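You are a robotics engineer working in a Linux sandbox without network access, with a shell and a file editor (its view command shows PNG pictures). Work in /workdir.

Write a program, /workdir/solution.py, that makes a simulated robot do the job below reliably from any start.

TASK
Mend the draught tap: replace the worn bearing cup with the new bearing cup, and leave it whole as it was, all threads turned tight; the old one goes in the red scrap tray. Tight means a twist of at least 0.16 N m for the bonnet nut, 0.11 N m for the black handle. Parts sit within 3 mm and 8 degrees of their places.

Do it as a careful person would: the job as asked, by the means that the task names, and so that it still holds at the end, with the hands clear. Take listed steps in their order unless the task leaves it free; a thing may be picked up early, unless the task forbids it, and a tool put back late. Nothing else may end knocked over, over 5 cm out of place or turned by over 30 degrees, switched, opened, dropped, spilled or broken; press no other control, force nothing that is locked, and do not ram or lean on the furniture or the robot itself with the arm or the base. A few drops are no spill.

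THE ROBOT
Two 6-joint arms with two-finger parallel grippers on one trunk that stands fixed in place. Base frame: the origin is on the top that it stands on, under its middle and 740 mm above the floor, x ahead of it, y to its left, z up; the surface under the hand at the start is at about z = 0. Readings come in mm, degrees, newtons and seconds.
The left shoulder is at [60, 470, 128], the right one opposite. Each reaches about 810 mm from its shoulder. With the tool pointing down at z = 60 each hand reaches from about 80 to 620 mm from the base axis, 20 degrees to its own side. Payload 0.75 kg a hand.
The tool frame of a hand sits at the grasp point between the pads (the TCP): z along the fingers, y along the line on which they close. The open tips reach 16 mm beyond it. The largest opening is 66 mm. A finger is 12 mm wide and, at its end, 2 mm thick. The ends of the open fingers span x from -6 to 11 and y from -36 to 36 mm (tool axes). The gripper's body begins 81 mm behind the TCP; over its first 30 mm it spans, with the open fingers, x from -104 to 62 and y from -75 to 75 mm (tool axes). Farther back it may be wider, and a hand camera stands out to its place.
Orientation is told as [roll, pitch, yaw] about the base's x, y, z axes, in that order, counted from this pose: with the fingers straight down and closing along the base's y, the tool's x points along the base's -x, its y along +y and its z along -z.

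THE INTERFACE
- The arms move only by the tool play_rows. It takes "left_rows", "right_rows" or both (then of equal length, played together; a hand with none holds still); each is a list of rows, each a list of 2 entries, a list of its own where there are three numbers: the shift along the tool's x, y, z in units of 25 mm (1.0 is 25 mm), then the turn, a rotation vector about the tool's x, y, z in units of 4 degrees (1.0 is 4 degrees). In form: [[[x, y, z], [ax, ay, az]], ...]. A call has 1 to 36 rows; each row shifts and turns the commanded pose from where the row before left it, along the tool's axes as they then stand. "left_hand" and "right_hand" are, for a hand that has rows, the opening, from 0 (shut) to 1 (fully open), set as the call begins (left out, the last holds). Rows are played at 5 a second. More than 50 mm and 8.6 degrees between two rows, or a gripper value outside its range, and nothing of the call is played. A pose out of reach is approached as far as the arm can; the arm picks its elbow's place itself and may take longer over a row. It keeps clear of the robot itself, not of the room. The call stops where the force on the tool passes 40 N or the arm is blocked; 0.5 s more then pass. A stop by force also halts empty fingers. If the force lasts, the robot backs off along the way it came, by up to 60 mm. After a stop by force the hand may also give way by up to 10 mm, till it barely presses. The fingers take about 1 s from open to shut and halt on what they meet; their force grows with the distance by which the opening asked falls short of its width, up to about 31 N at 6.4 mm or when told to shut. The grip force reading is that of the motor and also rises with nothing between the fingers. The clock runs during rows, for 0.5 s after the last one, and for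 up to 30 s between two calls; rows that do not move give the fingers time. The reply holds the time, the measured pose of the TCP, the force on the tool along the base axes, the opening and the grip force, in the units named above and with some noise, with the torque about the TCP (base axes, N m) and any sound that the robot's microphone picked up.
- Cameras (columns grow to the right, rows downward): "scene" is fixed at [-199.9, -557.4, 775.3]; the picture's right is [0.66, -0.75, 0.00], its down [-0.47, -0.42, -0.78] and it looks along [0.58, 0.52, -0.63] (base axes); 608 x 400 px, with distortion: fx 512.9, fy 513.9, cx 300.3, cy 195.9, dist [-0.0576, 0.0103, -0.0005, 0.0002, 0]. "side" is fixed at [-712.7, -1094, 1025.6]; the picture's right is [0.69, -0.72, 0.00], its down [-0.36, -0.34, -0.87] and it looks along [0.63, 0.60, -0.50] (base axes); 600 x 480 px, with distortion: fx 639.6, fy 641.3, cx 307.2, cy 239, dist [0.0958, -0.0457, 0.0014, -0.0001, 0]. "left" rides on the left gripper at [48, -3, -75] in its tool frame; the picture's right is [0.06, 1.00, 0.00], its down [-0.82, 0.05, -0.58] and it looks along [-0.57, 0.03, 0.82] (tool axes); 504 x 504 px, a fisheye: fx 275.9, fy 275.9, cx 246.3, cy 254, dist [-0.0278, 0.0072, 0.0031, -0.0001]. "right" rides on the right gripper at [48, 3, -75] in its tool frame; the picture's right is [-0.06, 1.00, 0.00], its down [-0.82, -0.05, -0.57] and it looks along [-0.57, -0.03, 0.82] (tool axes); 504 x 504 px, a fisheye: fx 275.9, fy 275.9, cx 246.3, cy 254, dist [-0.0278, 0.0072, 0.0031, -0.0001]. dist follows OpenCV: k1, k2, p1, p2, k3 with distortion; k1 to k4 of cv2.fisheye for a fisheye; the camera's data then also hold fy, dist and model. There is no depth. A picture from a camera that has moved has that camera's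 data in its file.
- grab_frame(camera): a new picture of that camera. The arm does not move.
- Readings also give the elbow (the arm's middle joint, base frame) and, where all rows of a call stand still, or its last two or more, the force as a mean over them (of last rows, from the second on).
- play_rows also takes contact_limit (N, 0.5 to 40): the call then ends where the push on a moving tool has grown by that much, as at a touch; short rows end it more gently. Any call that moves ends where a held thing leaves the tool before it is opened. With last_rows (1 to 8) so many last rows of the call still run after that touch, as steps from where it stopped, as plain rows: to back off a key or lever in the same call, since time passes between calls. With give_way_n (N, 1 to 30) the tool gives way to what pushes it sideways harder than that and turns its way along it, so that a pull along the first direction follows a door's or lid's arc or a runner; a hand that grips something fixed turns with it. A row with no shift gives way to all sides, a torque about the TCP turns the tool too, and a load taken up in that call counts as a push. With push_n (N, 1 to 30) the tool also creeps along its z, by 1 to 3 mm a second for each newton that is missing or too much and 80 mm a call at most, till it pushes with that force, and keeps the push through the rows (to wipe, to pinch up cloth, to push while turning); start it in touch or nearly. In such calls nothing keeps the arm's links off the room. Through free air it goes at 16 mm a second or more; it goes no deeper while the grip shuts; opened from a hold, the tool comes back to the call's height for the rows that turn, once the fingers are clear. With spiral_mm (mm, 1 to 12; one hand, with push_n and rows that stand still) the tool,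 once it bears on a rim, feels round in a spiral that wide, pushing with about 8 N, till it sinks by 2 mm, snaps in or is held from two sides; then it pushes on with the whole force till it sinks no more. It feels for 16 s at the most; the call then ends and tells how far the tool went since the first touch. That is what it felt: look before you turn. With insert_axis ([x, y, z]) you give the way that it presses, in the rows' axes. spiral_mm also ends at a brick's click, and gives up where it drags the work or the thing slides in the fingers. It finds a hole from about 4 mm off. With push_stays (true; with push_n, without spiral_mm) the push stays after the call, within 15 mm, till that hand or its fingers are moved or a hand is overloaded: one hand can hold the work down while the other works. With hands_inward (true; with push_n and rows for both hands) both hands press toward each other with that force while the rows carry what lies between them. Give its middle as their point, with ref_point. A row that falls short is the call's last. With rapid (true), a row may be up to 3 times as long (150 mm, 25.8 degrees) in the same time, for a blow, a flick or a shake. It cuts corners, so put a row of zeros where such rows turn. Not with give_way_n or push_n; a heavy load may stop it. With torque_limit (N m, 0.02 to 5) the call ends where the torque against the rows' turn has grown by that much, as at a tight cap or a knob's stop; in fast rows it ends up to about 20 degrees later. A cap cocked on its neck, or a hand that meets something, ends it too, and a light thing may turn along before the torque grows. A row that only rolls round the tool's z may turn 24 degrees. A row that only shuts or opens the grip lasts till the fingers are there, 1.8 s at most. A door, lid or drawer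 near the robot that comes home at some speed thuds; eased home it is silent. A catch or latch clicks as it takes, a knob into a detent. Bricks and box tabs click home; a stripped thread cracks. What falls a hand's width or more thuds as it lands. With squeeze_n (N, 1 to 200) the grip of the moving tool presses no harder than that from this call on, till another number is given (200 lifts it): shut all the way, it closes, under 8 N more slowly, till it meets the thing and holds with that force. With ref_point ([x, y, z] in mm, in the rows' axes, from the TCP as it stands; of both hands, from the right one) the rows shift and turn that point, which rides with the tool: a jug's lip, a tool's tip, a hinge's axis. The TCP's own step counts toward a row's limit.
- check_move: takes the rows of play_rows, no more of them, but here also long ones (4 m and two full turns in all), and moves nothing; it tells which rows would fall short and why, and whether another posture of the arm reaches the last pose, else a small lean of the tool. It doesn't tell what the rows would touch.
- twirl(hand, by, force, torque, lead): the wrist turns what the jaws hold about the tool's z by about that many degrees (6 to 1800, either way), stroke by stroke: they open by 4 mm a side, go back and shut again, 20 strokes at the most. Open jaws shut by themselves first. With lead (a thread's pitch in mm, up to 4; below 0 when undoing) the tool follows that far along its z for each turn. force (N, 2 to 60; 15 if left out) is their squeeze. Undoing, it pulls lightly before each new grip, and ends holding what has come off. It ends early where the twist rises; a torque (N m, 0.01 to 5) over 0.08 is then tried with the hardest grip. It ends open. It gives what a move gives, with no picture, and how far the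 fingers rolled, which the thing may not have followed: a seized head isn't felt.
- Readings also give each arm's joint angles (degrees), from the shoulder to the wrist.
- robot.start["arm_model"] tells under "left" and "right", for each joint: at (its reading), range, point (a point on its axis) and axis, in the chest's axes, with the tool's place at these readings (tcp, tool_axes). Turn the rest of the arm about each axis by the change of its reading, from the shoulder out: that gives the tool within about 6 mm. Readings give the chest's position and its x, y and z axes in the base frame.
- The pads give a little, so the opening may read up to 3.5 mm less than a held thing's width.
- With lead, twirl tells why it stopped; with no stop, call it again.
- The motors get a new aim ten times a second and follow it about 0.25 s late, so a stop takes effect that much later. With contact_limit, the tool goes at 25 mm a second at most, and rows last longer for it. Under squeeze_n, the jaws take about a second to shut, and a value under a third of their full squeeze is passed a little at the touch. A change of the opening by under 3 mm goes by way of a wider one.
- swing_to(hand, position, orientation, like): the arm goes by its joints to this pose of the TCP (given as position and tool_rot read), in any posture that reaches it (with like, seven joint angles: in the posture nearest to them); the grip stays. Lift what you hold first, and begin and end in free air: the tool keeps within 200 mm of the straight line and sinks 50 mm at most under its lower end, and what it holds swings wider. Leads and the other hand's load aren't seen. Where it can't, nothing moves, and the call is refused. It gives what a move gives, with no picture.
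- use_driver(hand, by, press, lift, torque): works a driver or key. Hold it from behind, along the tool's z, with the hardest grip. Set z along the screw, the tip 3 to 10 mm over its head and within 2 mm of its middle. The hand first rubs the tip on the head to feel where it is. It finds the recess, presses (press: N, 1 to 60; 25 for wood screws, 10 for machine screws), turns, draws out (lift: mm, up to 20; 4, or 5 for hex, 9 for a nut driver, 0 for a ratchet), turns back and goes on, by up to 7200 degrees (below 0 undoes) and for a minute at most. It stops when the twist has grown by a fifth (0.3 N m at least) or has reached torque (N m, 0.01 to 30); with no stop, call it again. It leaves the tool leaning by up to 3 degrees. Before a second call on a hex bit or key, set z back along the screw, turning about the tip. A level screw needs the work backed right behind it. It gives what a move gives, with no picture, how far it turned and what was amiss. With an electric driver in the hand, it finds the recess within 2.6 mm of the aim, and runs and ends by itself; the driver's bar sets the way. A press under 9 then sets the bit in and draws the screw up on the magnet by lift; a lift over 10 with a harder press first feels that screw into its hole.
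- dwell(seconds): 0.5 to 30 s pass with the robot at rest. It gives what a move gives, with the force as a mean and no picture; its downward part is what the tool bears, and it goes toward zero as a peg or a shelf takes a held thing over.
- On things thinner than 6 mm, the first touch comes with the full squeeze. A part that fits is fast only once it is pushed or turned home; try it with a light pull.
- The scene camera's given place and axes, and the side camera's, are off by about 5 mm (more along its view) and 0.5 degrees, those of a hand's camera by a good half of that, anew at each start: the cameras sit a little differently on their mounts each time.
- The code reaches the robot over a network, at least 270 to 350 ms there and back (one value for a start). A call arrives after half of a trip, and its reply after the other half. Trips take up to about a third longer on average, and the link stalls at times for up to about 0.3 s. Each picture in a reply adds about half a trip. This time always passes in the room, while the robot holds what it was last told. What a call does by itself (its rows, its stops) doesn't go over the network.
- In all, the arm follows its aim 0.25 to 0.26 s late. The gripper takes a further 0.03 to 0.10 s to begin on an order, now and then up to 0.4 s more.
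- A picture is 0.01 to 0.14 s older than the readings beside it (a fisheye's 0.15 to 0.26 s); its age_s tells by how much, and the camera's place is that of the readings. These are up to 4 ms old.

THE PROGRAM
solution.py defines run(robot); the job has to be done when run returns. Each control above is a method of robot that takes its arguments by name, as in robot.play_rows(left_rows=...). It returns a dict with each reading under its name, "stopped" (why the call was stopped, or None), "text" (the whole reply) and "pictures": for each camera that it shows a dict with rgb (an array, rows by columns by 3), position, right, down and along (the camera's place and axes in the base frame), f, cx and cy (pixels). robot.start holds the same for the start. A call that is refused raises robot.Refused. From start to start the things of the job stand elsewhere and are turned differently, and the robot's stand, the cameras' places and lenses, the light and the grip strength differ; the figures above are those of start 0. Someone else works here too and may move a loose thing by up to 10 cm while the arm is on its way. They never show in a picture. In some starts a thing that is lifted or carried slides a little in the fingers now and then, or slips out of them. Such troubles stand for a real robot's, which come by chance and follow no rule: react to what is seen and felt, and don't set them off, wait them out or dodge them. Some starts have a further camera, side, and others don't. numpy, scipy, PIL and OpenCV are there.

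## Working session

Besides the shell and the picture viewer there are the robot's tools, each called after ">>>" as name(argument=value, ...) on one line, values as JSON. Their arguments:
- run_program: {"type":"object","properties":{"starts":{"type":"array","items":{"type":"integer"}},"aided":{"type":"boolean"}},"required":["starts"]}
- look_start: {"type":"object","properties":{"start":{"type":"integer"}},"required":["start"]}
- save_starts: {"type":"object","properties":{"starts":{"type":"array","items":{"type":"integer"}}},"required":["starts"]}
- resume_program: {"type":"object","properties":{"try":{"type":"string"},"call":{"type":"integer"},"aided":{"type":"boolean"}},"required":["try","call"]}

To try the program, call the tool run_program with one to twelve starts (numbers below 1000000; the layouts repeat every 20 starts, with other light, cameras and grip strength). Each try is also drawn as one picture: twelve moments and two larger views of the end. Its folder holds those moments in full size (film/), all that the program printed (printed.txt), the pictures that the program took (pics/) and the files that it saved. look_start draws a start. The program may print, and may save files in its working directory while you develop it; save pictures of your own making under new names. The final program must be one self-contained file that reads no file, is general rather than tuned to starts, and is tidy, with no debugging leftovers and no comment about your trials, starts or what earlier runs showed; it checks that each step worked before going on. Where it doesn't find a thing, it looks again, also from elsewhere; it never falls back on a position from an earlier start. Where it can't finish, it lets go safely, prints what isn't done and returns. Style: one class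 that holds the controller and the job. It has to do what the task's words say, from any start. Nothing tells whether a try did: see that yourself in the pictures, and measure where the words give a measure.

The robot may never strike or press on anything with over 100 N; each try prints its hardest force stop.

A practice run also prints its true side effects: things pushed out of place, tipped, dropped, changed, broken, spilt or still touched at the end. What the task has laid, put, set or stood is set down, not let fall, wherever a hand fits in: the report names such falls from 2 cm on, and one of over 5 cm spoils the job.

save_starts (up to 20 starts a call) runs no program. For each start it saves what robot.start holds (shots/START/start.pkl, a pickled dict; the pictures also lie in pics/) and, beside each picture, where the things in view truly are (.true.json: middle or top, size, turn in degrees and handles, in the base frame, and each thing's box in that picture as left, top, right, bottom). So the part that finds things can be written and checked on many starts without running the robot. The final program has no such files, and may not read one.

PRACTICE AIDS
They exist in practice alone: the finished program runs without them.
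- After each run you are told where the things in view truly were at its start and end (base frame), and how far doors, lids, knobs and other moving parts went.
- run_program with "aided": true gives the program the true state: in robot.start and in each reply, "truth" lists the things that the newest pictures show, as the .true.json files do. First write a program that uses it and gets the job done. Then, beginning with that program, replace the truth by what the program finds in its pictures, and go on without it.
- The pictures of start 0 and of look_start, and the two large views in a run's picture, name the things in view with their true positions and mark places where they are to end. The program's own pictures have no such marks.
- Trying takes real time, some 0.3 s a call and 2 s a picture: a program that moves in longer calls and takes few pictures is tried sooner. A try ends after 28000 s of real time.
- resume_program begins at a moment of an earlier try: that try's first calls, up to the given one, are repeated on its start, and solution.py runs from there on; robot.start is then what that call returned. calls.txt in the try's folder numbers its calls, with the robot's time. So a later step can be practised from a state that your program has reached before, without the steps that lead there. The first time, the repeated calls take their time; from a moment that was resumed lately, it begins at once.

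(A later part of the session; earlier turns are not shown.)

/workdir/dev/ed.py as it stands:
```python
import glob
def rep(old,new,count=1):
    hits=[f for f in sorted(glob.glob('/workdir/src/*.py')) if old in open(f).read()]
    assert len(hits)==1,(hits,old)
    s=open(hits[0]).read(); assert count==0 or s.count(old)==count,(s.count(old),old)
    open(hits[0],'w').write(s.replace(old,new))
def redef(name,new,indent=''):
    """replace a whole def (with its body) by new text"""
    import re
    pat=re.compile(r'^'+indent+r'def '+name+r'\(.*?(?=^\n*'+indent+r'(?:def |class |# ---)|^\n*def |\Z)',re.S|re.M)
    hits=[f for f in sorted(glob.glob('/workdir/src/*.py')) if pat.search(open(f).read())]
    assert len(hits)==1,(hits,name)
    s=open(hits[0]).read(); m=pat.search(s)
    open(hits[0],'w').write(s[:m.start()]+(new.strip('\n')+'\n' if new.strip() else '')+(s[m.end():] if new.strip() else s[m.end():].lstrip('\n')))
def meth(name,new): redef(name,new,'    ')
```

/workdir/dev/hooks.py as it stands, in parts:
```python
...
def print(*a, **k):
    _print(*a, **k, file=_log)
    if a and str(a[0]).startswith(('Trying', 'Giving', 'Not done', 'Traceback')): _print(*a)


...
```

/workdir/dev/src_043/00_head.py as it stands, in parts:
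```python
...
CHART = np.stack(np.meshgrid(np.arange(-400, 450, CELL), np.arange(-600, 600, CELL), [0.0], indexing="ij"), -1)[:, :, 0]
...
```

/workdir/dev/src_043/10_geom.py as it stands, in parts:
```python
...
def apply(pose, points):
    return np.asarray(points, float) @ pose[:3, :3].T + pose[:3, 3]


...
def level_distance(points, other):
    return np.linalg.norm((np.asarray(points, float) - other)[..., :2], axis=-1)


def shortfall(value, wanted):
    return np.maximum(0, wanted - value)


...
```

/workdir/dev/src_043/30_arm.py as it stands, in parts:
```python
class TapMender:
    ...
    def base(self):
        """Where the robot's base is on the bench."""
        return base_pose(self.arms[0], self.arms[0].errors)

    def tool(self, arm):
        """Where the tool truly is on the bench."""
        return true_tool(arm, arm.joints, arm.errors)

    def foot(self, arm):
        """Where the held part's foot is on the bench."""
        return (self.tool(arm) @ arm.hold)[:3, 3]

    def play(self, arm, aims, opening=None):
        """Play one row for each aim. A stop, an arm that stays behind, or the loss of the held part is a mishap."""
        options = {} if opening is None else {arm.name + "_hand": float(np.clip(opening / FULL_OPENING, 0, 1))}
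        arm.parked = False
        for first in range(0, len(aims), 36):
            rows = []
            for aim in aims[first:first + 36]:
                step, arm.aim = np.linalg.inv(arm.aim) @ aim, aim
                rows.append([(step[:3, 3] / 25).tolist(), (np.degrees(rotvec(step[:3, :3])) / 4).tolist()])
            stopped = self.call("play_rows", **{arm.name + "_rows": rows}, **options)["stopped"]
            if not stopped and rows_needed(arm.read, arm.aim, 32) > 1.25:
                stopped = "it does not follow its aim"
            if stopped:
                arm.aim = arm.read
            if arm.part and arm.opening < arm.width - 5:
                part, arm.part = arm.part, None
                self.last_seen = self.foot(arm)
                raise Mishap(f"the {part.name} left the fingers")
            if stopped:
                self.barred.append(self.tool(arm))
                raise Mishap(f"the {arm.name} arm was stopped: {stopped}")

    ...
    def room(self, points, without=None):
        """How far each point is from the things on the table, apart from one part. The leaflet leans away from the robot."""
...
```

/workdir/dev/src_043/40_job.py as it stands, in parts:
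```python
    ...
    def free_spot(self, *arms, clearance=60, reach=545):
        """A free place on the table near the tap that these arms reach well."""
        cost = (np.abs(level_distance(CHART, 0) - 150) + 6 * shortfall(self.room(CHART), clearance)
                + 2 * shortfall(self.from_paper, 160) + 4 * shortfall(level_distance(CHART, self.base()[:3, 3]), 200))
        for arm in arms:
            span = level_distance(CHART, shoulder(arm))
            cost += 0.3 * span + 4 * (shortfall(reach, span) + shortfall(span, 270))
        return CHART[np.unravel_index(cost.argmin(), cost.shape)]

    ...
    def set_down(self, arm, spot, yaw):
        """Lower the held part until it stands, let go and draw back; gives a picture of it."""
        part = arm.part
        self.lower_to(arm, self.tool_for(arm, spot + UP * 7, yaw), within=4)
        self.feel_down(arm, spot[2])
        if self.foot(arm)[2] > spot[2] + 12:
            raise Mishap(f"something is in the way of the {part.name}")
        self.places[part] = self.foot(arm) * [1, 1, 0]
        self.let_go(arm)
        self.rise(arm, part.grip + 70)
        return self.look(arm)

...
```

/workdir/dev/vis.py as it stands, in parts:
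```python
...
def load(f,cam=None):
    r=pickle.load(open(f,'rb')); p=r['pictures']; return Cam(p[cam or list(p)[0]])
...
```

View /workdir/runs/044_start186/film.png

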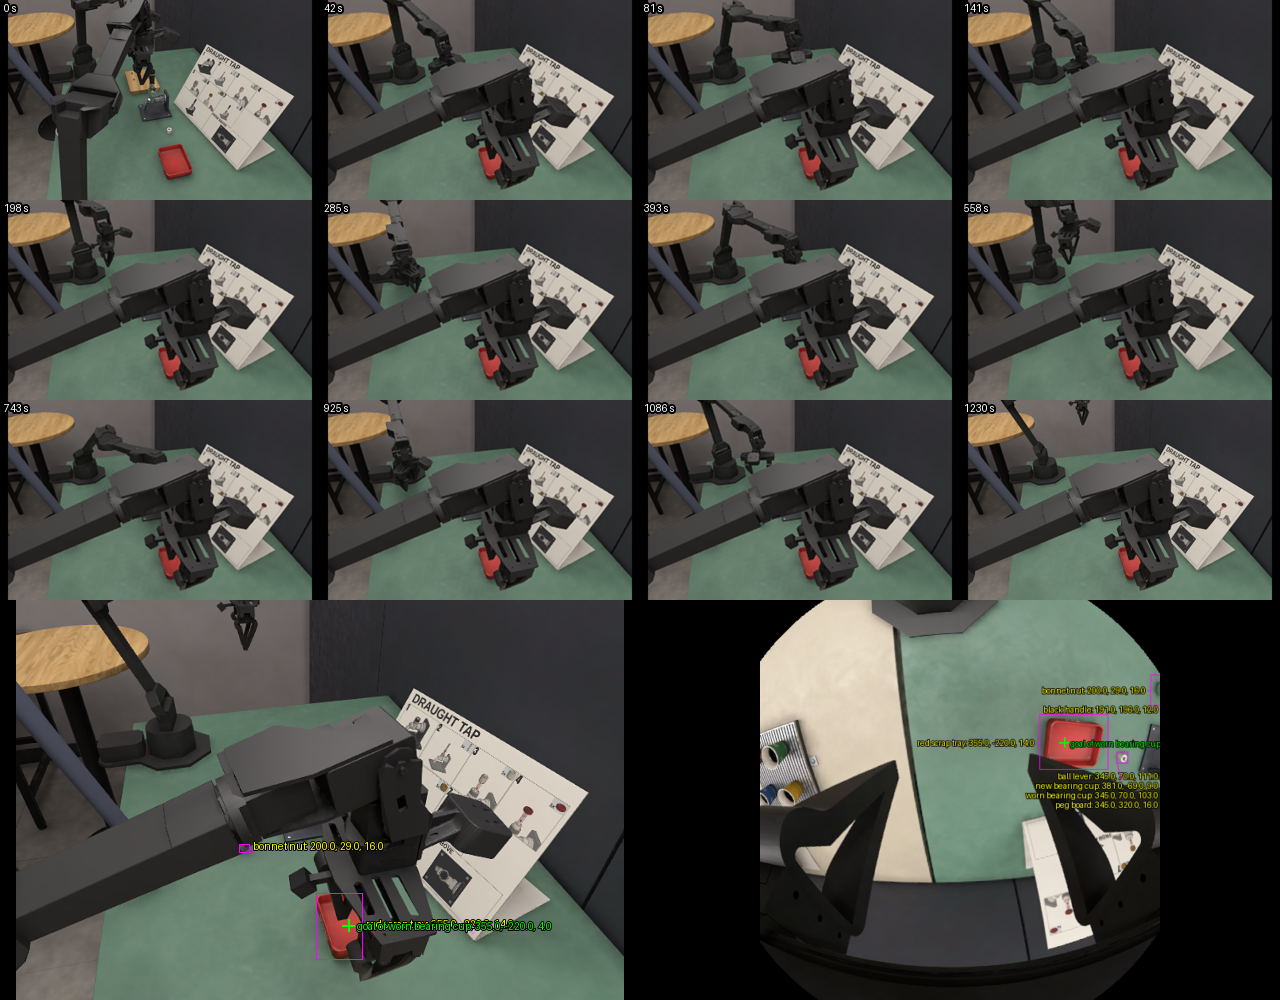

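```bash
cd /workdir; sed -n '14,33p;196,240p' runs/044_start186/log.txt | sed 's/  */ /g' | cut -c1-230
```

```text
 put_aside [57 t=133] left
 held black handle sup 0.25 exp [ 0.5 -0. 20.2] fit [ 0. 0.2 17.9] tilt 2.9 true [-1.6 0. 52.7] tilt 0
 held black handle sup 0.40 exp [ 0.5 -0. 30.2] fit [ 3.3 0. 34.4] tilt -5.3 true [-1.6 0. 52.7] tilt 0
 held black handle sup 0.52 exp [ 0.5 -0. 40.2] fit [ 3.1 0.1 40.2] tilt -2.9 true [-1.6 0. 52.7] tilt 0
 held black handle sup 0.84 exp [ 0.5 0. 50.2] fit [-0.4 -0. 53.4] tilt -0.2 true [-1.6 0. 52.7] tilt 0
 held black handle sup 0.84 exp [ 0.5 0. 60.2] fit [-0.4 0. 53.5] tilt -0.2 true [-1.6 0. 52.7] tilt 0
 held black handle sup 0.41 exp [ 0.5 0. 70.2] fit [-0.8 -0.1 70.5] tilt -4.3 true [-1.6 0. 52.7] tilt 0
 held black handle sup 0.45 exp [ 0.5 0. 80.2] fit [-3.7 -0.1 79. ] tilt -6.2 true [-1.6 0. 52.7] tilt 0
 held black handle sup 0.50 exp [ 0.5 0. 90.2] fit [-6.8 0.1 89.9] tilt -6.3 true [-1.6 0. 52.7] tilt 0
 set_down [60 t=142] left [-110. 105. 0.] -60
 lower n=4 [-110.3 105.3 60.4] miss [ 0.4 0.4 0.1 -1.2 2.3 -0.5] droop [ 1.6 -1.2 0.9] drag [-0.7 4.4 -5.1] lean 0.2
 feel n=6 [-108.5 102.3 7.5] -> [-108.2 102.2 -0.4] F [0.4, -2.8, 3.6]
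 find black handle near [-108.2 102.2 -0. ] -> [-108.2 101.6 0.1] true [-108. 101. 0.]
strip [73 t=163] brass collar
 take_off [73 t=163] brass collar
 lower n=7 [ 0. -2. 142.5] miss [ 0.4 0.2 0.3 0.8 -0.3 -1.6] droop [-0.3 1.4 2.2] drag [-0.7 4.4 -5.1] lean 0.0
 grip brass collar open 19.7 force 32.6 hold [ 1.1 0. 19.8] crept [ 0.1 0.6 -0.3]
 put_aside [84 t=190] left
DROPPING ('brass collar', 'strip') at [-147.3 116.1 186.8]
 ! [86 t=195.3] {'left_hand': 0.44393939393939397} heard: thud
 stand_up [451 t=1074] friction washer [-115. 192. 0.]
 examine [451 t=1074] left friction washer [-115. 192. 0.]
 sightings friction washer 3 [-116. 192. 0.] true (array([-116., 191., 4.]), 0)
 lies friction washer near [-116. 192. 0.] -> (array([-116. , 192. , 3.5]), array([0., 0., 1.])) true (array([-116., 191., 4.]), 0, 5.0)
 close_in [457 t=1086] friction washer [-116. 192. 0.] None
 find friction washer near [-116. 192. 0.] -> [-116. 192.1 -0.1] true [-116. 191. 0.]
 lower n=5 [-114.3 191.1 16.9] miss [-0. 0. -0.5 -0.6 -0.3 0.3] droop [-0.5 3.9 -2. ] drag [-2.8 2.8 -4.8] lean 0.0
 find friction washer near [-116. 192.1 -0.1] -> [-117.1 193.1 0. ] true [-116. 191. 0.]
 grip friction washer open 20.8 force 33.1 hold [ 2.9 0. 15.8] crept [-0.8 0. -0.8]
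 held friction washer sup 0.92 exp [ 2.9 0. 15.8] fit [ 3.9 0. 15.6] tilt 2.5 true [ 1.8 -0.9 16.1] tilt 0
 put_aside [468 t=1109] left
 held friction washer sup 0.90 exp [ 3.9 0. 15.6] fit [ 4.3 -0. 14.8] tilt 1.0 true [ 2.6 -0.7 15.9] tilt 2
 set_down [470 t=1112] left [-135. 170. 0.] -45
Trying again: the left hand does not come to its place.
recover [472 t=1118] friction washer
 put_aside [473 t=1122] left
 held friction washer sup 0.88 exp [ 4.3 -0. 14.8] fit [ 4.3 -0. 15.1] tilt 0.7 true [ 2.1 0.1 16.5] tilt 4
 set_down [475 t=1125] left [-135. 170. 0.] -90
Trying again: the left hand does not come to its place.
recover [477 t=1132] friction washer
 put_aside [478 t=1135] left
 held friction washer sup 0.92 exp [ 4.3 -0. 15.1] fit [ 4.4 0.1 14.9] tilt -0.1 true [ 4.2 0.9 16.2] tilt 3
 set_down [480 t=1140] left [-135. 170. 0.] 150
Trying again: the left hand does not come to its place.
recover [482 t=1147] friction washer
 put_aside [483 t=1151] left
 held friction washer sup 0.90 exp [ 4.4 0.1 14.9] fit [ 4.3 0.1 15.1] tilt -0.2 true [ 4.4 -0.9 16.3] tilt 4
 set_down [486 t=1162] left [-135. 170. 0.] 75
Trying again: the left hand does not come to its place.
recover [488 t=1168] friction washer
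 put_aside [489 t=1172] left
 held friction washer sup 0.92 exp [ 4.3 0.1 15.1] fit [ 4.3 0. 15.1] tilt -0.1 true [ 2.8 0.8 16.8] tilt 4
 set_down [491 t=1179] left [-135. 170. 0.] -120
Trying again: the left hand does not come to its place.
recover [493 t=1186] friction washer
 put_aside [494 t=1189] left
 held friction washer sup 0.94 exp [ 4.3 0. 15.1] fit [ 4.2 0.1 15.5] tilt -0.2 true [ 3.2 -0.4 16.9] tilt 4
 set_down [496 t=1194] left [-135. 170. 0.] -15
 lower n=2 [-132. 169.1 22.7] miss [ 0.8 0.7 -0.2 -2.5 1.7 -15.6] droop [-0.7 2.7 -1.6] drag [-2.8 2.8 -4.8] lean 3.9
 feel n=1 [-132.3 168. 22.6] -> [-132.1 167.7 22.6] F [0.9, 2.0, 11.9]
Trying again: something is in the way of the friction washer.
Traceback (most recent call last):
 File "solution.py", line 1869, in run
 try: s.mend()
 ~~~~~~^^
```

```bash
cd /workdir; grep -n -E "DROP|Trying|lies|turn_over" runs/044_start184/log.txt | sed 's/  */ /g' | cut -c1-200 | head -70; echo; grep -n -E "DROP|Trying|lies|turn_over" runs/044_start171/log.txt | sed 's/  */ /g' | cut -c1-200 | tail -22
```

```text
2:DROPS [('new bearing cup', 'refit'), ('bonnet nut', 'strip'), ('bonnet nut', 'refit'), ('brass collar', 'strip')]
32:DROPPING ('brass collar', 'strip') at [-34.4 48.3 180.9]
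34:Trying again: the brass collar left the fingers.
44: lies brass collar near [-40. 54. 0.] -> (array([-33., 48., 6.]), array([0., 0., 1.])) true (array([-35., 49., 14.]), 0, -90.0)
45: turn_over [108 t=239] left brass collar [-33. 48. 6.] [0. 0. 1.]
46:Trying again: the left hand does not come to its place.
55: lies brass collar near [ 71.3 156. 0. ] -> (array([ 69.3, 160. , 10.2]), array([1., 0., 0.])) true (array([-35., 49., 14.]), 0, -90.0)
56: turn_over [125 t=290] left brass collar [ 69.3 160. 10.2] [1. 0. 0.]
57:Trying again: the left hand does not come to its place.
67: lies brass collar near [-70. 346.7 0. ] -> None true (array([-35., 49., 14.]), 0, -90.0)
68: lies brass collar near [-70.7 343. 0. ] -> None true (array([-35., 49., 14.]), 0, -90.0)
72: lies brass collar near [-40. 54. 0.] -> (array([-33., 48., 6.]), array([0., 0., 1.])) true (array([-35., 49., 14.]), 0, -90.0)
73: turn_over [159 t=376] left brass collar [-33. 48. 6.] [0. 0. 1.]
80: lies brass collar near [-256. 109. 0.] -> (array([-256., 109., 6.]), array([0., 0., 1.])) true (array([-256., 108., 6.]), 0, -135.0)
104:DROPPING ('bonnet nut', 'strip') at [-37.7 111.4 179.3]
106:Trying again: the bonnet nut left the fingers.
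115: lies bonnet nut near [-96. 93.4 0. ] -> None true (array([-99., 138., 16.]), 180, 30.0)
116: lies bonnet nut near [-123.2 91.8 0. ] -> None true (array([-99., 138., 16.]), 180, 30.0)
121: lies bonnet nut near [-103.1 138.6 0. ] -> (array([-98.1, 139.6, 15. ]), array([-0., -0., -1.])) true (array([-99., 138., 16.]), 180, 30.0)
122: turn_over [275 t=647] left bonnet nut [-98.1 139.6 15. ] [-0. -0. -1.]
129: lies bonnet nut near [-254. 125.4 0. ] -> (array([-256. , 130.4, 15. ]), array([-0., -0., -1.])) true (array([-256., 129., 16.]), 180, -15.0)
130: turn_over [303 t=706] left bonnet nut [-256. 130.4 15. ] [-0. -0. -1.]
137: lies bonnet nut near [-250.6 125.3 0. ] -> (array([-251.2, 130.4, 17. ]), array([-1. , -0.3, 0. ])) true (array([-251., 129., 17.]), 90, -74.0)
138: turn_over [330 t=766] left bonnet nut [-251.2 130.4 17. ] [-1. -0.3 0. ]
145: lies bonnet nut near [-252.3 130. 0. ] -> (array([-253.3, 129. , 15. ]), array([0., 0., 1.])) true (array([-254., 128., 16.]), 0, -120.0)
195:DROPPING ('new bearing cup', 'refit') at [-129.2 -275.7 55.7]
196:Trying again: the new bearing cup left the fingers.
208: lies new bearing cup near [-116. -289. 0.] -> (array([-116. , -289. , 8.5]), array([0., 0., 1.])) true (array([-115., -287., 9.]), 0, -60.0)
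267:DROPPING ('bonnet nut', 'refit') at [-77.9 21.9 179. ]
269:Trying again: the bonnet nut left the fingers.
281: lies bonnet nut near [-50. -46. 0.] -> None true (array([-105., 252., 17.]), 90, -104.0)
282: lies bonnet nut near [-42.7 -29.3 0. ] -> None true (array([-105., 252., 17.]), 90, -104.0)
287: lies bonnet nut near [-112. 250.5 0. ] -> (array([-106.4, 257.5, 17. ]), array([-0.2, -1. , 0. ])) true (array([-105., 252., 17.]), 90, -104.0)
288: turn_over [641 t=1398] left bonnet nut [-106.4 257.5 17. ] [-0.2 -1. 0. ]
290:Trying again: the fingers did not close on the bonnet nut.
302: lies bonnet nut near [-105.2 260.4 0. ] -> (array([-104.8, 257.3, 17. ]), array([ 1. , -0.2, 0. ])) true (array([-105., 256., 17.]), 90, -103.0)
303: turn_over [666 t=1455] left bonnet nut [-104.8 257.3 17. ] [ 1. -0.2 0. ]
310: lies bonnet nut near [-257.9 123.1 0. ] -> (array([-256.6, 128.7, 17. ]), array([1. , 0.3, 0. ])) true (array([-256., 128., 17.]), 90, -75.0)
311: turn_over [693 t=1513] left bonnet nut [-256.6 128.7 17. ] [1. 0.3 0. ]
318: lies bonnet nut near [-253. 125. 0.] -> (array([-256., 128., 15.]), array([0., 0., 1.])) true (array([-255., 127., 16.]), 0, 128.0)

33: turn_over [89 t=230] left black handle [-98.2 158.7 11.2] [ 0.6 -0.8 0. ]
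40: lies black handle near [-247.5 152. 0. ] -> (array([-235.6, 153.5, 11.2]), array([-1. , -0.2, 0. ])) true (array([-236., 152., 12.]), 89, -72.0)
41: turn_over [121 t=303] left black handle [-235.6 153.5 11.2] [-1. -0.2 0. ]
48: lies black handle near [-237. 139. 0.] -> None true (array([-236., 156., 38.]), 0, 139.0)
49: lies black handle near [-232.9 153.6 -0. ] -> (array([-235.9, 156.6, 37.5]), array([0., 0., 1.])) true (array([-236., 156., 38.]), 0, 139.0)
96:DROPPING ('bonnet nut', 'strip') at [-113.9 120.9 195.1]
98:Trying again: the bonnet nut left the fingers.
107: lies bonnet nut near [-130. 130.2 0. ] -> (array([-129. , 130.2, 15. ]), array([0., 0., 1.])) true (array([-130., 130., 16.]), 0, 91.0)
138:DROPPING ('worn bearing cup', 'scrap') at [ -5.4 6.2 181.5]
140:Trying again: the worn bearing cup left the fingers.
151: lies worn bearing cup near [-235. 242. 0.] -> (array([-235. , 241. , 8.5]), array([0., 0., 1.])) true (array([-236., 240., 9.]), 180, 157.0)
211:DROPPING ('friction washer', 'refit') at [81.2 94. 84.3]
212:Trying again: the friction washer left the fingers.
224: lies friction washer near [83. 93. 0.] -> (array([83. , 92. , 3.5]), array([0., 0., 1.])) true (array([83., 92., 4.]), 0, -70.0)
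227:Trying again: the left hand does not come to its place.
239: lies friction washer near [84. 92. 0.] -> (array([83. , 93. , 3.5]), array([0., 0., 1.])) true (array([83., 92., 4.]), 0, -70.0)
240: turn_over [491 t=1052] left friction washer [83. 93. 3.5] [0. 0. 1.]
245:Trying again: the left arm was stopped: it does not follow its aim.
253:Trying again: the left arm was stopped: it does not follow its aim.
256:Trying again: the left arm was stopped: it does not follow its aim.
259:Trying again: the left arm was stopped: it does not follow its aim.
262:Trying again: the left arm was stopped: it does not follow its aim.
```

```bash
cd /workdir; sed -n '224,285p' runs/044_start171/log.txt | sed 's/  */ /g' | cut -c1-330; head -8 runs/044_start171/log.txt | cut -c1-300
```

```text
 lies friction washer near [83. 93. 0.] -> (array([83. , 92. , 3.5]), array([0., 0., 1.])) true (array([83., 92., 4.]), 0, -70.0)
 close_in [469 t=996] friction washer [83. 92. 0.] None
 find friction washer near [83. 92. 0.] -> [83.1 92.2 -0.1] true [83. 92. 0.]
Trying again: the left hand does not come to its place.
recover [475 t=1019] friction washer
refit [477 t=1024] friction washer
 fit lever [-0.1 0.5 -0. ] sup 0.67 [345.0, 20.0, 111.0] 0 -89.0
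 fit lever [-0.7 1.1 -0.1] sup 0.69 [345.0, 20.0, 111.0] 0 -89.0
 fit lever [ 0.1 -0.1 0. ] sup 0.67 [345.0, 20.0, 111.0] 0 -89.0
 pick_up [485 t=1040] friction washer
 look_over [485 t=1040] left friction washer [83.1 92.2 -0.1]
 sightings friction washer 1 [84. 93. 0.] true (array([83., 92., 4.]), 0)
 stand_up [487 t=1042] friction washer [84. 93. 0.]
 examine [487 t=1042] left friction washer [84. 93. 0.]
 sightings friction washer 2 [84. 92. 0.] true (array([83., 92., 4.]), 0)
 lies friction washer near [84. 92. 0.] -> (array([83. , 93. , 3.5]), array([0., 0., 1.])) true (array([83., 92., 4.]), 0, -70.0)
 turn_over [491 t=1052] left friction washer [83. 93. 3.5] [0. 0. 1.]
 lower n=5 [85.6 94.5 16.9] miss [-0.2 -0.1 0.2 -0.8 -0.3 0.7] droop [2.6 1.7 5.8] drag [ 0.6 2.5 -6.6] lean 0.0
 set_down [501 t=1089] left [-375. 200. 0.] -180
 lower n=7 [-378.6 200. 23. ] miss [-0.3 0.7 -0.2 -0.8 -2.5 6. ] droop [-3.3 -0.9 20. ] drag [2.1 4. 7. ] lean 0.0
 feel n=6 [-374. 202.7 1.1] -> [-375.1 199.6 -1.3] F [-1.5, 1.2, 10.2]
Trying again: the left arm was stopped: it does not follow its aim.
recover [516 t=1120] friction washer
refit [518 t=1123] friction washer
 fit lever [ 0.1 0.3 -0. ] sup 0.74 [345.0, 20.0, 111.0] 0 -89.0
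 fit lever [-0.6 1. -0. ] sup 0.67 [345.0, 20.0, 111.0] 0 -89.0
 fit lever [ 0.4 0.2 -0. ] sup 0.79 [345.0, 20.0, 111.0] 0 -89.0
 pick_up [526 t=1138] friction washer
 look_over [526 t=1138] left friction washer [-375.1 199.6 -0. ]
Trying again: the left arm was stopped: it does not follow its aim.
recover [527 t=1140] friction washer
refit [529 t=1142] friction washer
Trying again: the left arm was stopped: it does not follow its aim.
recover [530 t=1143] friction washer
refit [532 t=1146] friction washer
Trying again: the left arm was stopped: it does not follow its aim.
recover [533 t=1147] friction washer
refit [535 t=1149] friction washer
Trying again: the left arm was stopped: it does not follow its aim.
Traceback (most recent call last):
 File "solution.py", line 1869, in run
 try: s.mend()
 ~~~~~~^^
 File "solution.py", line 1686, in mend
 self.attempt(*self.steps[0])
 ~~~~~~~~~~~~^^^^^^^^^^^^^^^^
 File "solution.py", line 1677, in attempt
 raise Unfinished(trouble)
<run_path>.Unfinished: the left arm was stopped: it does not follow its aim

give_up [536 t=1150] the left arm was stopped: it does not follow its aim
Giving up: the left arm was stopped: it does not follow its aim.
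Not done: refit the friction washer, refit the bonnet nut, refit the brass collar, refit the black handle, straighten the black handle
The hands may not be clear: the left arm was stopped: it does not follow its aim.
end 539 1153.9 cpu 118
orient [0 t=0] left
DROPS [('black handle', 'strip'), ('friction washer', 'refit'), ('worn bearing cup', 'scrap'), ('bonnet nut', 'strip')]
orient [7 t=11] right
study [15 t=39] left
(45, 2.0) (42, 3.4) (53, 2.5) (48, 0.5) (38, 0.2) (37, 0.1)     sightings new bearing cup 12 [  31. -177.    0.] [-88.  39.   0.] [-115.   83.    0.] true (array([  32., -177.,    9.]), 0)
strip [27 t=59] black handle
  take_off [27 t=59] black handle
    grip black handle open 20.9 force 32.4 hold [ 0.6 -0.  50.1] crept [ 1.  -0.6  0.1]
```

```bash
cd /workdir; cat dev/hooks.py | head -150
```

```text
import pickle, time, os, traceback
np.set_printoptions(linewidth=200, suppress=True, precision=1)
_fit_held, _confirm_part, _fit_upright = fit_held, confirm_part, fit_upright
DEV = None
_log = open('log.txt', 'w', buffering=1)
_print = print
_trace = open('trace.txt', 'w', buffering=1)
def print(*a, **k):
    _print(*a, **k, file=_log)
    if a and str(a[0]).startswith(('Trying', 'Giving', 'Not done', 'Traceback')): _print(*a)


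def truth_foot(name):
    t = DEV.T.get(name)
    if t is None or DEV.origin is None: return None
    return np.r_[np.array(t['centre'][:2]) - DEV.origin, t['foot_top_z'][0]]


def fit_held(view, part, expected):
    hold, sup = _fit_held(view, part, expected)
    t = truth_foot(part.name) if part.name in view.truth else None
    print(f'    held {part.name} sup {sup:.2f} exp', expected[:3, 3], 'fit', hold[:3, 3], 'tilt %.1f' % np.degrees(difference(hold, expected)[1]), '' if t is None else f'true {apply(np.linalg.inv(view.tool), t)} tilt {DEV.T[part.name]["tilt"]}')
    return hold, sup


def confirm_part(view, part, guesses):
    foot = _confirm_part(view, part, guesses)
    print(f'    find {part.name} near', guesses[0], '->', foot, 'true', truth_foot(part.name) if part.name in view.truth else '')
    return foot


def fit_upright(view, part, foot, reach, rise=0.3):
    f, sup = _fit_upright(view, part, foot, reach, rise)
    if part is LEVER or foot[2] > 50:
        t = DEV.T.get('ball lever' if part is LEVER else part.name, {})
        print(f'    fit {part.name}', f, 'sup %.2f' % sup, t.get('centre'), t.get('tilt'), t.get('yaw'))
    return f, sup


_how_it_lies = how_it_lies
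def how_it_lies(views, part, near):
    r = _how_it_lies(views, part, near)
    t = DEV.T.get(part.name)
    print('    lies', part.name, 'near', near, '->', r, 'true', t and DEV.origin is not None and (np.r_[np.array(t['centre'][:2]) - DEV.origin, t['centre'][2]], t['tilt'], t['yaw']))
    return r


class Dev(TapMender):
    ncall = 0; t = 0; origin = None; depth = 0

    def __init__(self, robot):
        global DEV
        DEV = self; self.T = {}; self.stackname = []
        TapMender.__init__(self, robot)
        for t in robot.start.get('truth', []):
            if t['name'] in ('black handle', 'bonnet nut'): self.origin = np.array(t['centre'][:2])

    def call(self, control, **a):
        r = TapMender.call(self, control, **a)
        self.ncall += 1; self.last = r
        if 'truth' in r: self.T.update({t['name']: t for t in r['truth']})
        if control != 'grab_frame':
            self.t = r['t']
            for arm in self.arms:
                if arm.name + '_rows' in a:
                    R = base_pose(arm, arm.errors)[:3, :3]; d = difference(arm.aim, arm.read)
                    _trace.write(f'{self.ncall} {"/".join(self.stackname[-2:])} {arm.name[0]} n={len(a[arm.name + "_rows"])} tool {self.tool(arm)[:3, 3]} aim-read {R @ d[3:]} rot {np.degrees(R @ d[:3])} op {arm.opening} F {r[arm.name + "_force"]} q {np.degrees(arm.joints)}\n')
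            extra = [l for l in r['text'].split('\n') if not l.startswith(('left', 'right', 'chest', 't:', 'stops so far'))]
            if r['stopped'] or 'push_n' in a or any(l.strip() for l in extra):
                print(f'  ! [{self.ncall} t={r["t"]}]', {k: v for k, v in a.items() if 'rows' not in k}, ' '.join(extra)[:300])
                if r['stopped']:
                    for arm in self.arms:
                        if arm.name + '_rows' in a: print('    at', self.tool(arm)[:3, 3], 'open', arm.opening, 'ff', r[arm.name + '_finger_force'], 'F', r[arm.name + '_force'], 'T', r[arm.name + '_torque'], arm.part and self.T.get(arm.part.name))
        return r

    def picture(self, arm):
        view = TapMender.picture(self, arm)
        view.raw = self.last['pictures'][arm.name]; view.truth = {t['name']: t for t in self.last.get('truth', [])}
        view.name = f'v{self.ncall:03d}_{arm.name[0]}_' + ([n for n in self.stackname if n not in ('lower_to', 'settle_at')] or [''])[-1]
        cv2.imwrite(view.name + '.png', view.raw['rgb'][:, :, ::-1])
        self.dump(arm, view)
        return view

    def dump(self, arm, view):
        pickle.dump(dict(pic={k: v for k, v in view.raw.items() if k != 'rgb'}, pose=view.pose, tool=getattr(view, 'tool', None), joints=view.joints, hand=arm.name,
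                         opening=arm.opening, errors=arm.errors, bench=arm.bench, truth=list(view.truth.values()), origin=self.origin,
                         part=arm.part and arm.part.name, hold=arm.hold, places={p.name: f for p, f in self.places.items()}), open(view.name + '.pkl', 'wb'))

    def look(self, arm):
        view = TapMender.look(self, arm)
        self.dump(arm, view)
        if self.stackname[-1:] == ['study']: print(view.fit and (view.fit.support, round(float(np.linalg.norm(view.fit.change[3:])), 1)), end=' ')
        return view

    def chart(self, view):
        TapMender.chart(self, view)
        im = np.dstack([np.clip(self.from_paper, 0, 255), np.clip(self.from_things * 2, 0, 255), 255 * (self.table_votes == 0)]).astype(np.uint8)
        cv2.imwrite('chart.png', cv2.resize(im[::-1, ::-1], None, fx=3, fy=3, interpolation=0))

    def roll(self, arm, degrees, pitch=0.0, pace=23.9, rest=0):
        TapMender.roll(self, arm, degrees, pitch, pace, rest)
        if rest: print(f'{degrees:.0f}:{100 * arm.twist:.0f}'.replace('-12:', ''), end=' '); self.turned -= degrees
        elif pitch: print('    stroke', self.tool(arm)[:3, 3], 'Tz', arm.twist, 'open', arm.opening)

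    def sightings(self, shapes, views):
        r = TapMender.sightings(self, shapes, views)
        t = self.T.get(shapes[0].name)
        print('    sightings', shapes[0].name, len(views), *r, 'true', t and self.origin is not None and (np.r_[np.array(t['centre'][:2]) - self.origin, t['centre'][2]], t['tilt']))
        return r

    def lower_to(self, arm, pose, *a, **k):
        n = self.ncall
        o = TapMender.lower_to(self, arm, pose, *a, **k)
        print(f'    lower n={self.ncall - n}', pose[:3, 3], 'miss', difference(pose, self.tool(arm)) * [57, 57, 57, 1, 1, 1], 'droop', arm.droop[3:], 'drag', arm.drag[3:], 'lean %.1f' % lean_of(pose))
        return o

    def feel_down(self, arm, most):
        n = self.ncall; z = self.foot(arm)
        ok = TapMender.feel_down(self, arm, most)
        print(f'    feel n={self.ncall - n}', z, '->', self.foot(arm), 'F', self.last[arm.name + '_force'])
        return ok

    def feel_round(self, arm, pose, height):
        n = self.ncall; z = self.foot(arm)
        try: return TapMender.feel_round(self, arm, pose, height)
        finally: print(f'    round n={self.ncall - n}', z, '->', self.foot(arm) if arm.part else None, 'F', self.last.get(arm.name + '_force'))

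    def tighten(self, arm, run):
        self.turned = 0
        try: TapMender.tighten(self, arm, run)
        finally: print('\n    TURNED', round(self.turned), 'at', self.tool(arm)[:3, 3], [(k, self.T[k]['foot_top_z'][0], self.T[k]['yaw'], self.T[k]['tilt']) for k in (arm.part and arm.part.name, 'ball lever') if k in self.T])

    def grip(self, arm, part, foot, view=None):
        p0 = self.tool(arm)[:3, 3]
        try: TapMender.grip(self, arm, part, foot, view)
        finally:
            if self.stackname[-1] != 'regrip': print(f'    grip {part.name} open', arm.opening, 'force', self.last[arm.name + '_finger_force'], 'hold', arm.hold[:3, 3] if arm.part else None, 'crept', self.tool(arm)[:3, 3] - p0)


def traced(name, loud):
    f = getattr(Dev, name)
    def g(self, *a, **k):
        if loud: print(f'{"  " * (loud - 1)}{name} [{self.ncall} t={self.t:.0f}]', *[getattr(x, 'name', x) for x in a if not callable(x)])
        self.stackname.append(name)
        try: return f(self, *a, **k)
        finally: self.stackname.pop()
    g.__name__ = name
    setattr(Dev, name, g)
```

```bash
cd /workdir; awk '$1>=512 && $1<=540' runs/044_start171/trace.txt | sed 's/  */ /g' | cut -c1-230; python3 - <<'E'
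import pickle,glob
s=pickle.load(open(sorted(glob.glob('/workdir/shots/*/start.pkl'))[0],'rb'))
print(s['arm_model']['left']['range'], s['arm_model']['left']['at'])
E
```

```text
512 set_down/feel_down l n=1 tool [-378.7 199.7 14.6] aim-read [-0.6 3.4 30. ] rot [4.2 4. 0.2] op 21.1 F [-0.9, 3.4, 16.4] q [112.4 0.4 135.2 -3.4 42.9 -65.8]
513 set_down/feel_down l n=1 tool [-378.7 199.7 14.6] aim-read [-0.7 3.4 27.5] rot [4.2 4. 0.2] op 21.2 F [1.7, 6.1, 26.9] q [112.4 0.4 135.2 -3.4 42.9 -65.8]
514 set_down/feel_down l n=1 tool [-378.8 199.7 14.6] aim-read [-0.5 3.3 32.5] rot [4.2 4. 0.2] op 21.1 F [-1.5, 1.2, 10.2] q [112.4 0.4 135.2 -3.4 42.9 -65.8]
515 turn_over/set_down l n=1 tool [-378.5 200. 14.7] aim-read [-0.8 3. 32.4] rot [4.1 4.1 0.2] op 47.1 F [1.0, 0.5, -0.5] q [112.4 0.4 135.1 -3.4 43. -65.7]
516 set_down/rise l n=5 tool [-379.9 201.4 58.2] aim-read [-3.1 -6.5 41.6] rot [ 2.7 4.5 -0.1] op 47.1 F [0.9, 0.5, -3.5] q [115. -5.6 131.5 -6.7 53.4 -61.4]
517 recover l n=1 tool [-380.1 200.3 59.2] aim-read [ 0.3 1.1 -1. ] rot [0.2 0.2 0.4] op 66.0 F [0.3, 1.2, -3.1] q [115.1 -5.6 131.3 -7. 53.5 -61.5]
518 recover/rise l n=6 tool [-388.5 196.4 123.8] aim-read [ 2.6 -1.1 -0.4] rot [0.1 0.1 0.7] op 66.0 F [-0.2, 0.5, -2.7] q [114.6 -10.2 122. -3.6 68.1 -65.5]
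519 find_lever/travel l n=25 tool [ -5.1 22.1 197.3] aim-read [ 2.2 2.3 -1.5] rot [ 0.4 -1.5 0.3] op 66.0 F [-5.5, 10.0, -3.1] q [ 57.3 39.2 36.8 -0.1 107. -32.2]
520 refit/find_lever l n=1 tool [ -3.8 19.1 178.2] aim-read [0.8 5.2 4.6] rot [ 0.2 -1.6 0.2] op 66.0 F [6.1, -8.5, 3.0] q [ 57.4 39.2 40.7 -0.1 103.4 -32.1]
522 refit/find_lever l n=5 tool [-17.9 14.4 175. ] aim-read [0.5 5.3 7.9] rot [-0.2 -1.6 0.3] op 66.0 F [5.3, -8.6, 1.9] q [ 59. 38.2 43.1 -0.1 102.4 4.3]
524 refit/find_lever l n=9 tool [ 3.5 14.1 182.6] aim-read [7.9 5.8 0.1] rot [ 0.3 -1.3 -0. ] op 66.0 F [-7.1, 9.4, -3.6] q [ 57.1 42.6 33.5 -0.3 106.9 -67.2]
526 find_lever/rise l n=2 tool [ 1.6 11.7 192.5] aim-read [-2.9 -2. 3.4] rot [ 1. -0.2 -0. ] op 66.0 F [-2.7, 3.9, -0.5] q [ 57. 51.2 15.3 1.1 118.5 -67. ]
527 look_over/travel l n=25 tool [ -2.2 15.2 192.3] aim-read [-379.2 178.3 -21.2] rot [-2.7 -4.5 19.6] op 66.0 F [1.7, -1.0, -0.8] q [ 57.1 50.1 17.7 1.4 118.7 -66.9]
528 recover l n=1 tool [ -3.3 15.8 194.1] aim-read [ 1.1 -0.5 -1.8] rot [ 0. -0.1 0.1] op 66.0 F [-0.7, 2.4, -1.6] q [ 57.1 49.9 17.6 1.5 118.9 -66.9]
529 recover/rise l n=2 tool [ -6.4 16.9 206.7] aim-read [-1.7 -5.5 0.6] rot [ 0.1 0.2 -0.3] op 66.0 F [0.1, 2.9, -0.4] q [ 57.2 50.3 14.2 2. 121.1 -66.9]
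530 find_lever/travel l n=14 tool [ -7. 17.3 207. ] aim-read [ 4.8 7.8 -10.8] rot [ 0.8 -6.5 35.6] op 66.0 F [0.7, 0.1, -0.5] q [ 57.2 51. 12.8 2. 122. -66.8]
531 recover l n=1 tool [ -7.1 17.2 207.2] aim-read [-0. 0.1 -0.2] rot [0.1 0.1 0. ] op 66.0 F [0.5, 0.5, -0.4] q [ 57.3 50.4 13.9 1.9 121.4 -66.8]
532 recover/rise l n=2 tool [-10.1 16. 207.8] aim-read [-1.6 -3.3 12.8] rot [-0.7 -0.5 -0.3] op 66.0 F [0.5, -1.3, -1.6] q [ 57.4 50.5 13.6 2.5 121.7 -66.8]
533 find_lever/travel l n=13 tool [-11. 17.3 209. ] aim-read [ 8.7 7.8 -12.7] rot [ 0.9 -7. 36. ] op 66.0 F [2.0, -1.3, -2.6] q [ 57.4 49.8 14.8 2.4 121.5 -66.8]
534 recover l n=1 tool [-11.1 17.2 209.4] aim-read [ 0.1 0.1 -0.4] rot [0.1 0.1 0. ] op 66.0 F [0.7, -0.8, -2.1] q [ 57.5 49.6 15.1 2.4 121.3 -66.8]
535 recover/rise l n=2 tool [-12.4 17. 213. ] aim-read [-3.4 -4.2 9.7] rot [-0.6 0.1 -0.8] op 66.0 F [1.9, 0.4, -1.8] q [ 57.6 49.7 14.1 2.5 121.8 -66.4]
536 find_lever/travel l n=13 tool [-12.4 17.2 215.3] aim-read [ 10.3 8. -19. ] rot [ 1.3 -6.5 35.8] op 66.0 F [1.7, -1.4, -2.2] q [ 57.6 50.5 11.9 2.5 122.9 -66.4]
537 give_up l n=1 tool [-12.9 17.5 215.7] aim-read [ 0.3 -0.3 -0.5] rot [ 0.1 -0.1 -0. ] op 66.0 F [1.0, -1.1, -3.0] q [ 57.6 49.6 13.7 2.6 122.1 -66.4]
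538 give_up/rise l n=2 tool [-16.5 17.3 221.8] aim-read [-1.1 -4.3 7.2] rot [-0.5 0.3 -0.3] op 66.0 F [1.8, -1.1, -1.9] q [ 57.9 48.3 14.9 2.5 121.7 -66.5]
539 give_up/travel l n=21 tool [-17.4 19. 225.4] aim-read [-41.7 412. 96.9] rot [ 8.2 -10.6 126.3] op 66.0 F [0.4, -1.4, -2.6] q [ 57.9 48.6 13.5 2.6 122.7 -66.4]
[[-175.0, 175.0], [-104.0, 70.0], [0.0, 0.0], [2.0, 178.0], [-175.0, 175.0], [-105.0, 126.0], [-175.0, 175.0]] [49.16, 1.0, 0.0, 75.22, 0.01, 104.89, 48.98]
```

```bash
cd /workdir/dev; cat > e50.py <<'E'
from ed import *
rep('''        """A free place on the table near the tap that these arms reach well."""
        cost = (np.abs(level_distance(CHART, 0) - 150) + 6 * shortfall(self.room(CHART), clearance)
                + 2 * shortfall(self.from_paper, 160) + 4 * shortfall(level_distance(CHART, self.base()[:3, 3]), 200))
''','''        """A free place on the table, near the tap and in front of the robot, that these arms reach well."""
        local = apply(np.linalg.inv(self.base()), CHART)
        cost = (np.abs(level_distance(CHART, 0) - 150) + 6 * shortfall(self.room(CHART), clearance)
                + 2 * shortfall(self.from_paper, 160) + 4 * shortfall(level_distance(local, 0), 200)
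                + 10 * shortfall(local[..., 0], 80))
        for pose in self.barred:
            cost += 10 * shortfall(np.linalg.norm(CHART - pose[:3, 3], axis=-1), 80)
''')
rep('''            if stopped:
                arm.aim = arm.read
''','''            if stopped:
                arm.aim, arm.droop = arm.read, np.zeros(6)
''')
rep('''        if self.foot(arm)[2] > spot[2] + 12:
''','''        if self.foot(arm)[2] > spot[2] + 12:
            self.barred.append(self.tool(arm))
''')
E
cat k2.py | head -60; cat state.py
```

```text
"""kinematic run of the normal job: routes"""
s=open('/workdir/dev/k1.py').read()
exec(s[:s.index('rng=np.random')])
class S2(Sim):
    def play(self,arm,aims,opening=None):
        arm.parked=False
        if opening is not None: arm.opening=self.steps[0][1].width if opening==0 else min(opening,66)
        who=[f.name for f in traceback.extract_stack() if f.filename=='job']
        self.fixed={p:f for p,f in self.places.items() if p is not self.steps[0][1]}
        path=[self.tool(arm)[:3,3]]; low=(99,'')
        for aim in aims if who[-1]=='travel' else aims[::4]+aims[-1:]:
            arm.joints=inverse(arm,aim,arm.joints); arm.aim=arm.read=aim; path.append(self.tool(arm)[:3,3])
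            if who[-1]=='travel':
                P=apply(self.tool(arm),body(arm.opening))
                if arm.part: P=np.vstack([P,apply(self.tool(arm)@arm.hold,circle(arm.part.radius,0,np.arange(6)))])
                low=min([low]+[(round(g),k) for k,g in gaps(self,P).items()])
        path=np.array(path)
        if who[-1]=='travel':
            L=np.linalg.norm(np.diff(path,axis=0),axis=1).sum()
            if arm.part: self.rows.append((len(aims),L,np.linalg.norm(path[-1]-path[0])))
            self.low=min(self.low,low+(who[-2],self.steps[0][1].name))
            if arm.part and os.environ.get('V'): print('  ',self.steps[0][0].__name__,arm.part.name,len(aims),'rows',round(L),'mm',path[0],path[len(path)//3],path[2*len(path)//3],path[-1],low)
    def find_part(self,view,part,near): return near
    def unscrew(self,arm): self.roll(arm,ROLL_END-self.rolled(arm))
    def tighten(self,arm,run): pass
    def find_lever(self,arm): self.travel(arm, self.at_tap(arm, 0, 25, LEVER_TOP + 25), opening=FULL_OPENING); return np.zeros(3)
    def spot_tray(self,v): pass
    lower_to=TapMender.lower_to
    def in_tray(self,*a): return True
for run in sys.argv[1:]:
    m=state(run,26); m.__class__=S2; m.rows=[]; m.low=(99,''); m.steps=[(getattr(m,s.__name__),p) for s,p in m.steps[:-1]]
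    t=m.truth['new bearing cup']; m.places={NEW_CUP:np.r_[np.array(t['centre'][:2])-m.origin,0]}
    for a in m.arms:
        a.joints=posture(a,m.at_tap(a,0,150,230) if a is m.work else m.before_chest(a,280,440,300,0)); a.aim=a.read=forward(a,a.joints)[0]; a.parked=a is not m.work; a.opening=66; a.force=np.zeros(3); a.studied=True
    while m.steps: m.steps[0][0](m.steps[0][1]); del m.steps[0]
    print(run,'carries',len(m.rows),'rows, mm, direct',np.sum(m.rows,0),'least',m.low,flush=True)
"""rebuild a mender's state from a dev run"""
import sys; sys.path.insert(0,'/workdir/dev')
from core import *
for f in sorted(glob.glob('/workdir/src/[3-4]*.py'))[:1]: exec(compile(''.join(open(g).read() for g in sorted(glob.glob('/workdir/src/[3-4]*.py'))),'job','exec'))
def state(run,upto):
    st=pickle.load(open(sorted(glob.glob('/workdir/shots/*/start.pkl'))[0],'rb'))
    m=TapMender(SimpleNamespace(start=st))
    fs=sorted(glob.glob(f'/workdir/runs/{run}/v*.pkl'),key=lambda f:int(f.split('/v')[-1].split('_')[0]))
    for f in fs:
        if int(f.split('/v')[-1].split('_')[0])>upto: break
        d=pickle.load(open(f,'rb')); arm=m.arms[HANDS.index(d['hand'])]
        arm.errors,arm.bench,arm.joints,arm.oriented=d['errors'],d['bench'],d['joints'],True
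        if 'study' in f or 'seek_tray' in f:
            if np.allclose(m.other(arm).bench,np.eye(4)): m.other(arm).bench=base_pose(arm,arm.errors)
            m.chart(lv(f))
        m.places={PARTS[k]:v for k,v in d['places'].items()}
        m.truth={**getattr(m,'truth',{}),**{t['name']:t for t in d['truth']}}; m.origin=d['origin']
    for f in fs:
        if 'orient' in f:
            v=lv(f); arm=m.arms[HANDS.index(v.d['hand'])]; v.joints=v.d['joints']
            if np.allclose(arm.bench,np.eye(4)): arm=altered(arm,bench=base_pose(m.other(arm),m.other(arm).errors))
            locate(altered(arm),v); m.chart(v)
    for a in m.arms:
        if np.allclose(a.bench,np.eye(4)): a.bench=base_pose(m.other(a),m.other(a).errors)
    m.work=min(m.arms,key=lambda arm: level_distance(shoulder(arm),0))
    return m
def true_room(m,P):
    t=m.truth['leaflet']; c=np.r_[np.array(t['centre'][:2])-m.origin,0]
    L=(P-c)@rotation(UP*np.radians(t['yaw']))
    a=np.arctan2(134,265)
    face=np.maximum((-L[:,1]-96.5)*np.cos(a)+L[:,2]*np.sin(a),L[:,1]-96.5); side=np.abs(L[:,0])-210
    leaf=np.where((face>0)&(side>0),np.hypot(face,side),np.maximum(face,side))
    def box(lo,hi):
        d=np.maximum(np.array(lo)-P,P-np.array(hi)); return np.where((d>0).any(1),np.linalg.norm(np.maximum(d,0),axis=1),d.max(1))
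    return leaf.min(),box([58,-28,0],[66,28,94]).min(),box([-5,-5,0],[5,5,150]).min()
def dense(opening):
    pts=[[x,y,z] for x in np.linspace(-25,25,12) for y in np.linspace(-75,75,30) for z in (-81,-105)]
    pts+=[[x,y,z] for x in np.linspace(-104,-40,12) for y in np.linspace(-22,22,8) for z in (-95,-130)]
    pts+=[[x,y,-67] for x in (42,52,62) for y in (-10,0,10)]
    for s in np.linspace(0,1,30):
        for u in np.linspace(0,1,8):
            for side in (-1,1):
                for o in (0,.5,1): pts.append([(11+20*s)*u+(-6-14*s)*(1-u),side*(opening/2+o*(3+39*s**1.5)),TIP-97*s])
    return np.array(pts)
```

```bash
cd /workdir; R="043_start164 043_start172 043_start173 043_start174 043_start175 043_start176 043_start177 043_start178 043_start179 043_start180 043_start181 043_start182 044_start165 044_start168 044_start169 044_start171 044_start183 044_start186"; time python3 dev/k2.py $R > /tmp/k2_before.txt 2>&1; cd dev; PYTHONPATH=. python3 e50.py; cd ..; time python3 dev/k2.py $R > /tmp/k2_after.txt 2>&1; diff /tmp/k2_before.txt /tmp/k2_after.txt; cat /tmp/k2_after.txt | cut -c1-160
```

```text
2c2
< 043_start172 carries 10 rows, mm, direct [ 202. 3657. 2218.] least (24, 'lever', 'hover', 'friction washer')
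---
> 043_start172 carries 10 rows, mm, direct [ 222. 3481. 2025.] least (24, 'lever', 'hover', 'friction washer')
11c11
< 043_start181 carries 12 rows, mm, direct [ 232. 4021. 2494.] least (24, 'lever', 'hover', 'black handle')
---
> 043_start181 carries 12 rows, mm, direct [ 234. 3951. 2504.] least (24, 'lever', 'hover', 'black handle')
13c13
< 044_start165 carries 10 rows, mm, direct [ 209. 3610. 2450.] least (24, 'lever', 'hover', 'black handle')
---
> 044_start165 carries 10 rows, mm, direct [ 189. 3057. 2229.] least (24, 'lever', 'hover', 'black handle')
043_start164 carries 11 rows, mm, direct [ 203. 3124. 2030.] least (24, 'lever', 'hover', 'bonnet nut')
043_start172 carries 10 rows, mm, direct [ 222. 3481. 2025.] least (24, 'lever', 'hover', 'friction washer')
043_start173 carries 11 rows, mm, direct [ 239. 3251. 2105.] least (26, 'lever', 'hover', 'bonnet nut')
043_start174 carries 10 rows, mm, direct [ 211. 3146. 1864.] least (24, 'lever', 'hover', 'bonnet nut')
043_start175 carries 11 rows, mm, direct [ 251. 3303. 2142.] least (24, 'body', 'close_in', 'new bearing cup')
043_start176 carries 10 rows, mm, direct [ 223. 3199. 1875.] least (24, 'lever', 'hover', 'bonnet nut')
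043_start177 carries 10 rows, mm, direct [ 192. 2794. 1841.] least (24, 'lever', 'hover', 'bonnet nut')
043_start178 carries 10 rows, mm, direct [ 214. 3232. 1942.] least (24, 'lever', 'hover', 'bonnet nut')
043_start179 carries 11 rows, mm, direct [ 214. 3250. 2071.] least (24, 'lever', 'hover', 'bonnet nut')
043_start180 carries 11 rows, mm, direct [ 223. 3293. 1987.] least (24, 'lever', 'hover', 'bonnet nut')
043_start181 carries 12 rows, mm, direct [ 234. 3951. 2504.] least (24, 'lever', 'hover', 'black handle')
043_start182 carries 11 rows, mm, direct [ 225. 3484. 2033.] least (24, 'lever', 'hover', 'bonnet nut')
044_start165 carries 10 rows, mm, direct [ 189. 3057. 2229.] least (24, 'lever', 'hover', 'black handle')
044_start168 carries 12 rows, mm, direct [ 229. 3458. 2224.] least (24, 'lever', 'hover', 'black handle')
044_start169 carries 10 rows, mm, direct [ 211. 3632. 2161.] least (24, 'lever', 'hover', 'black handle')
044_start171 carries 11 rows, mm, direct [ 239. 3608. 2223.] least (25, 'lever', 'hover', 'bonnet nut')
044_start183 carries 10 rows, mm, direct [ 201. 3069. 2029.] least (25, 'lever', 'hover', 'bonnet nut')
044_start186 carries 12 rows, mm, direct [ 248. 3945. 2480.] least (24, 'lever', 'hover', 'bonnet nut')
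real	3m24.827s
user	3m21.563s
sys	0m0.414s

real	3m35.060s
user	3m33.198s
sys	0m0.373s
```

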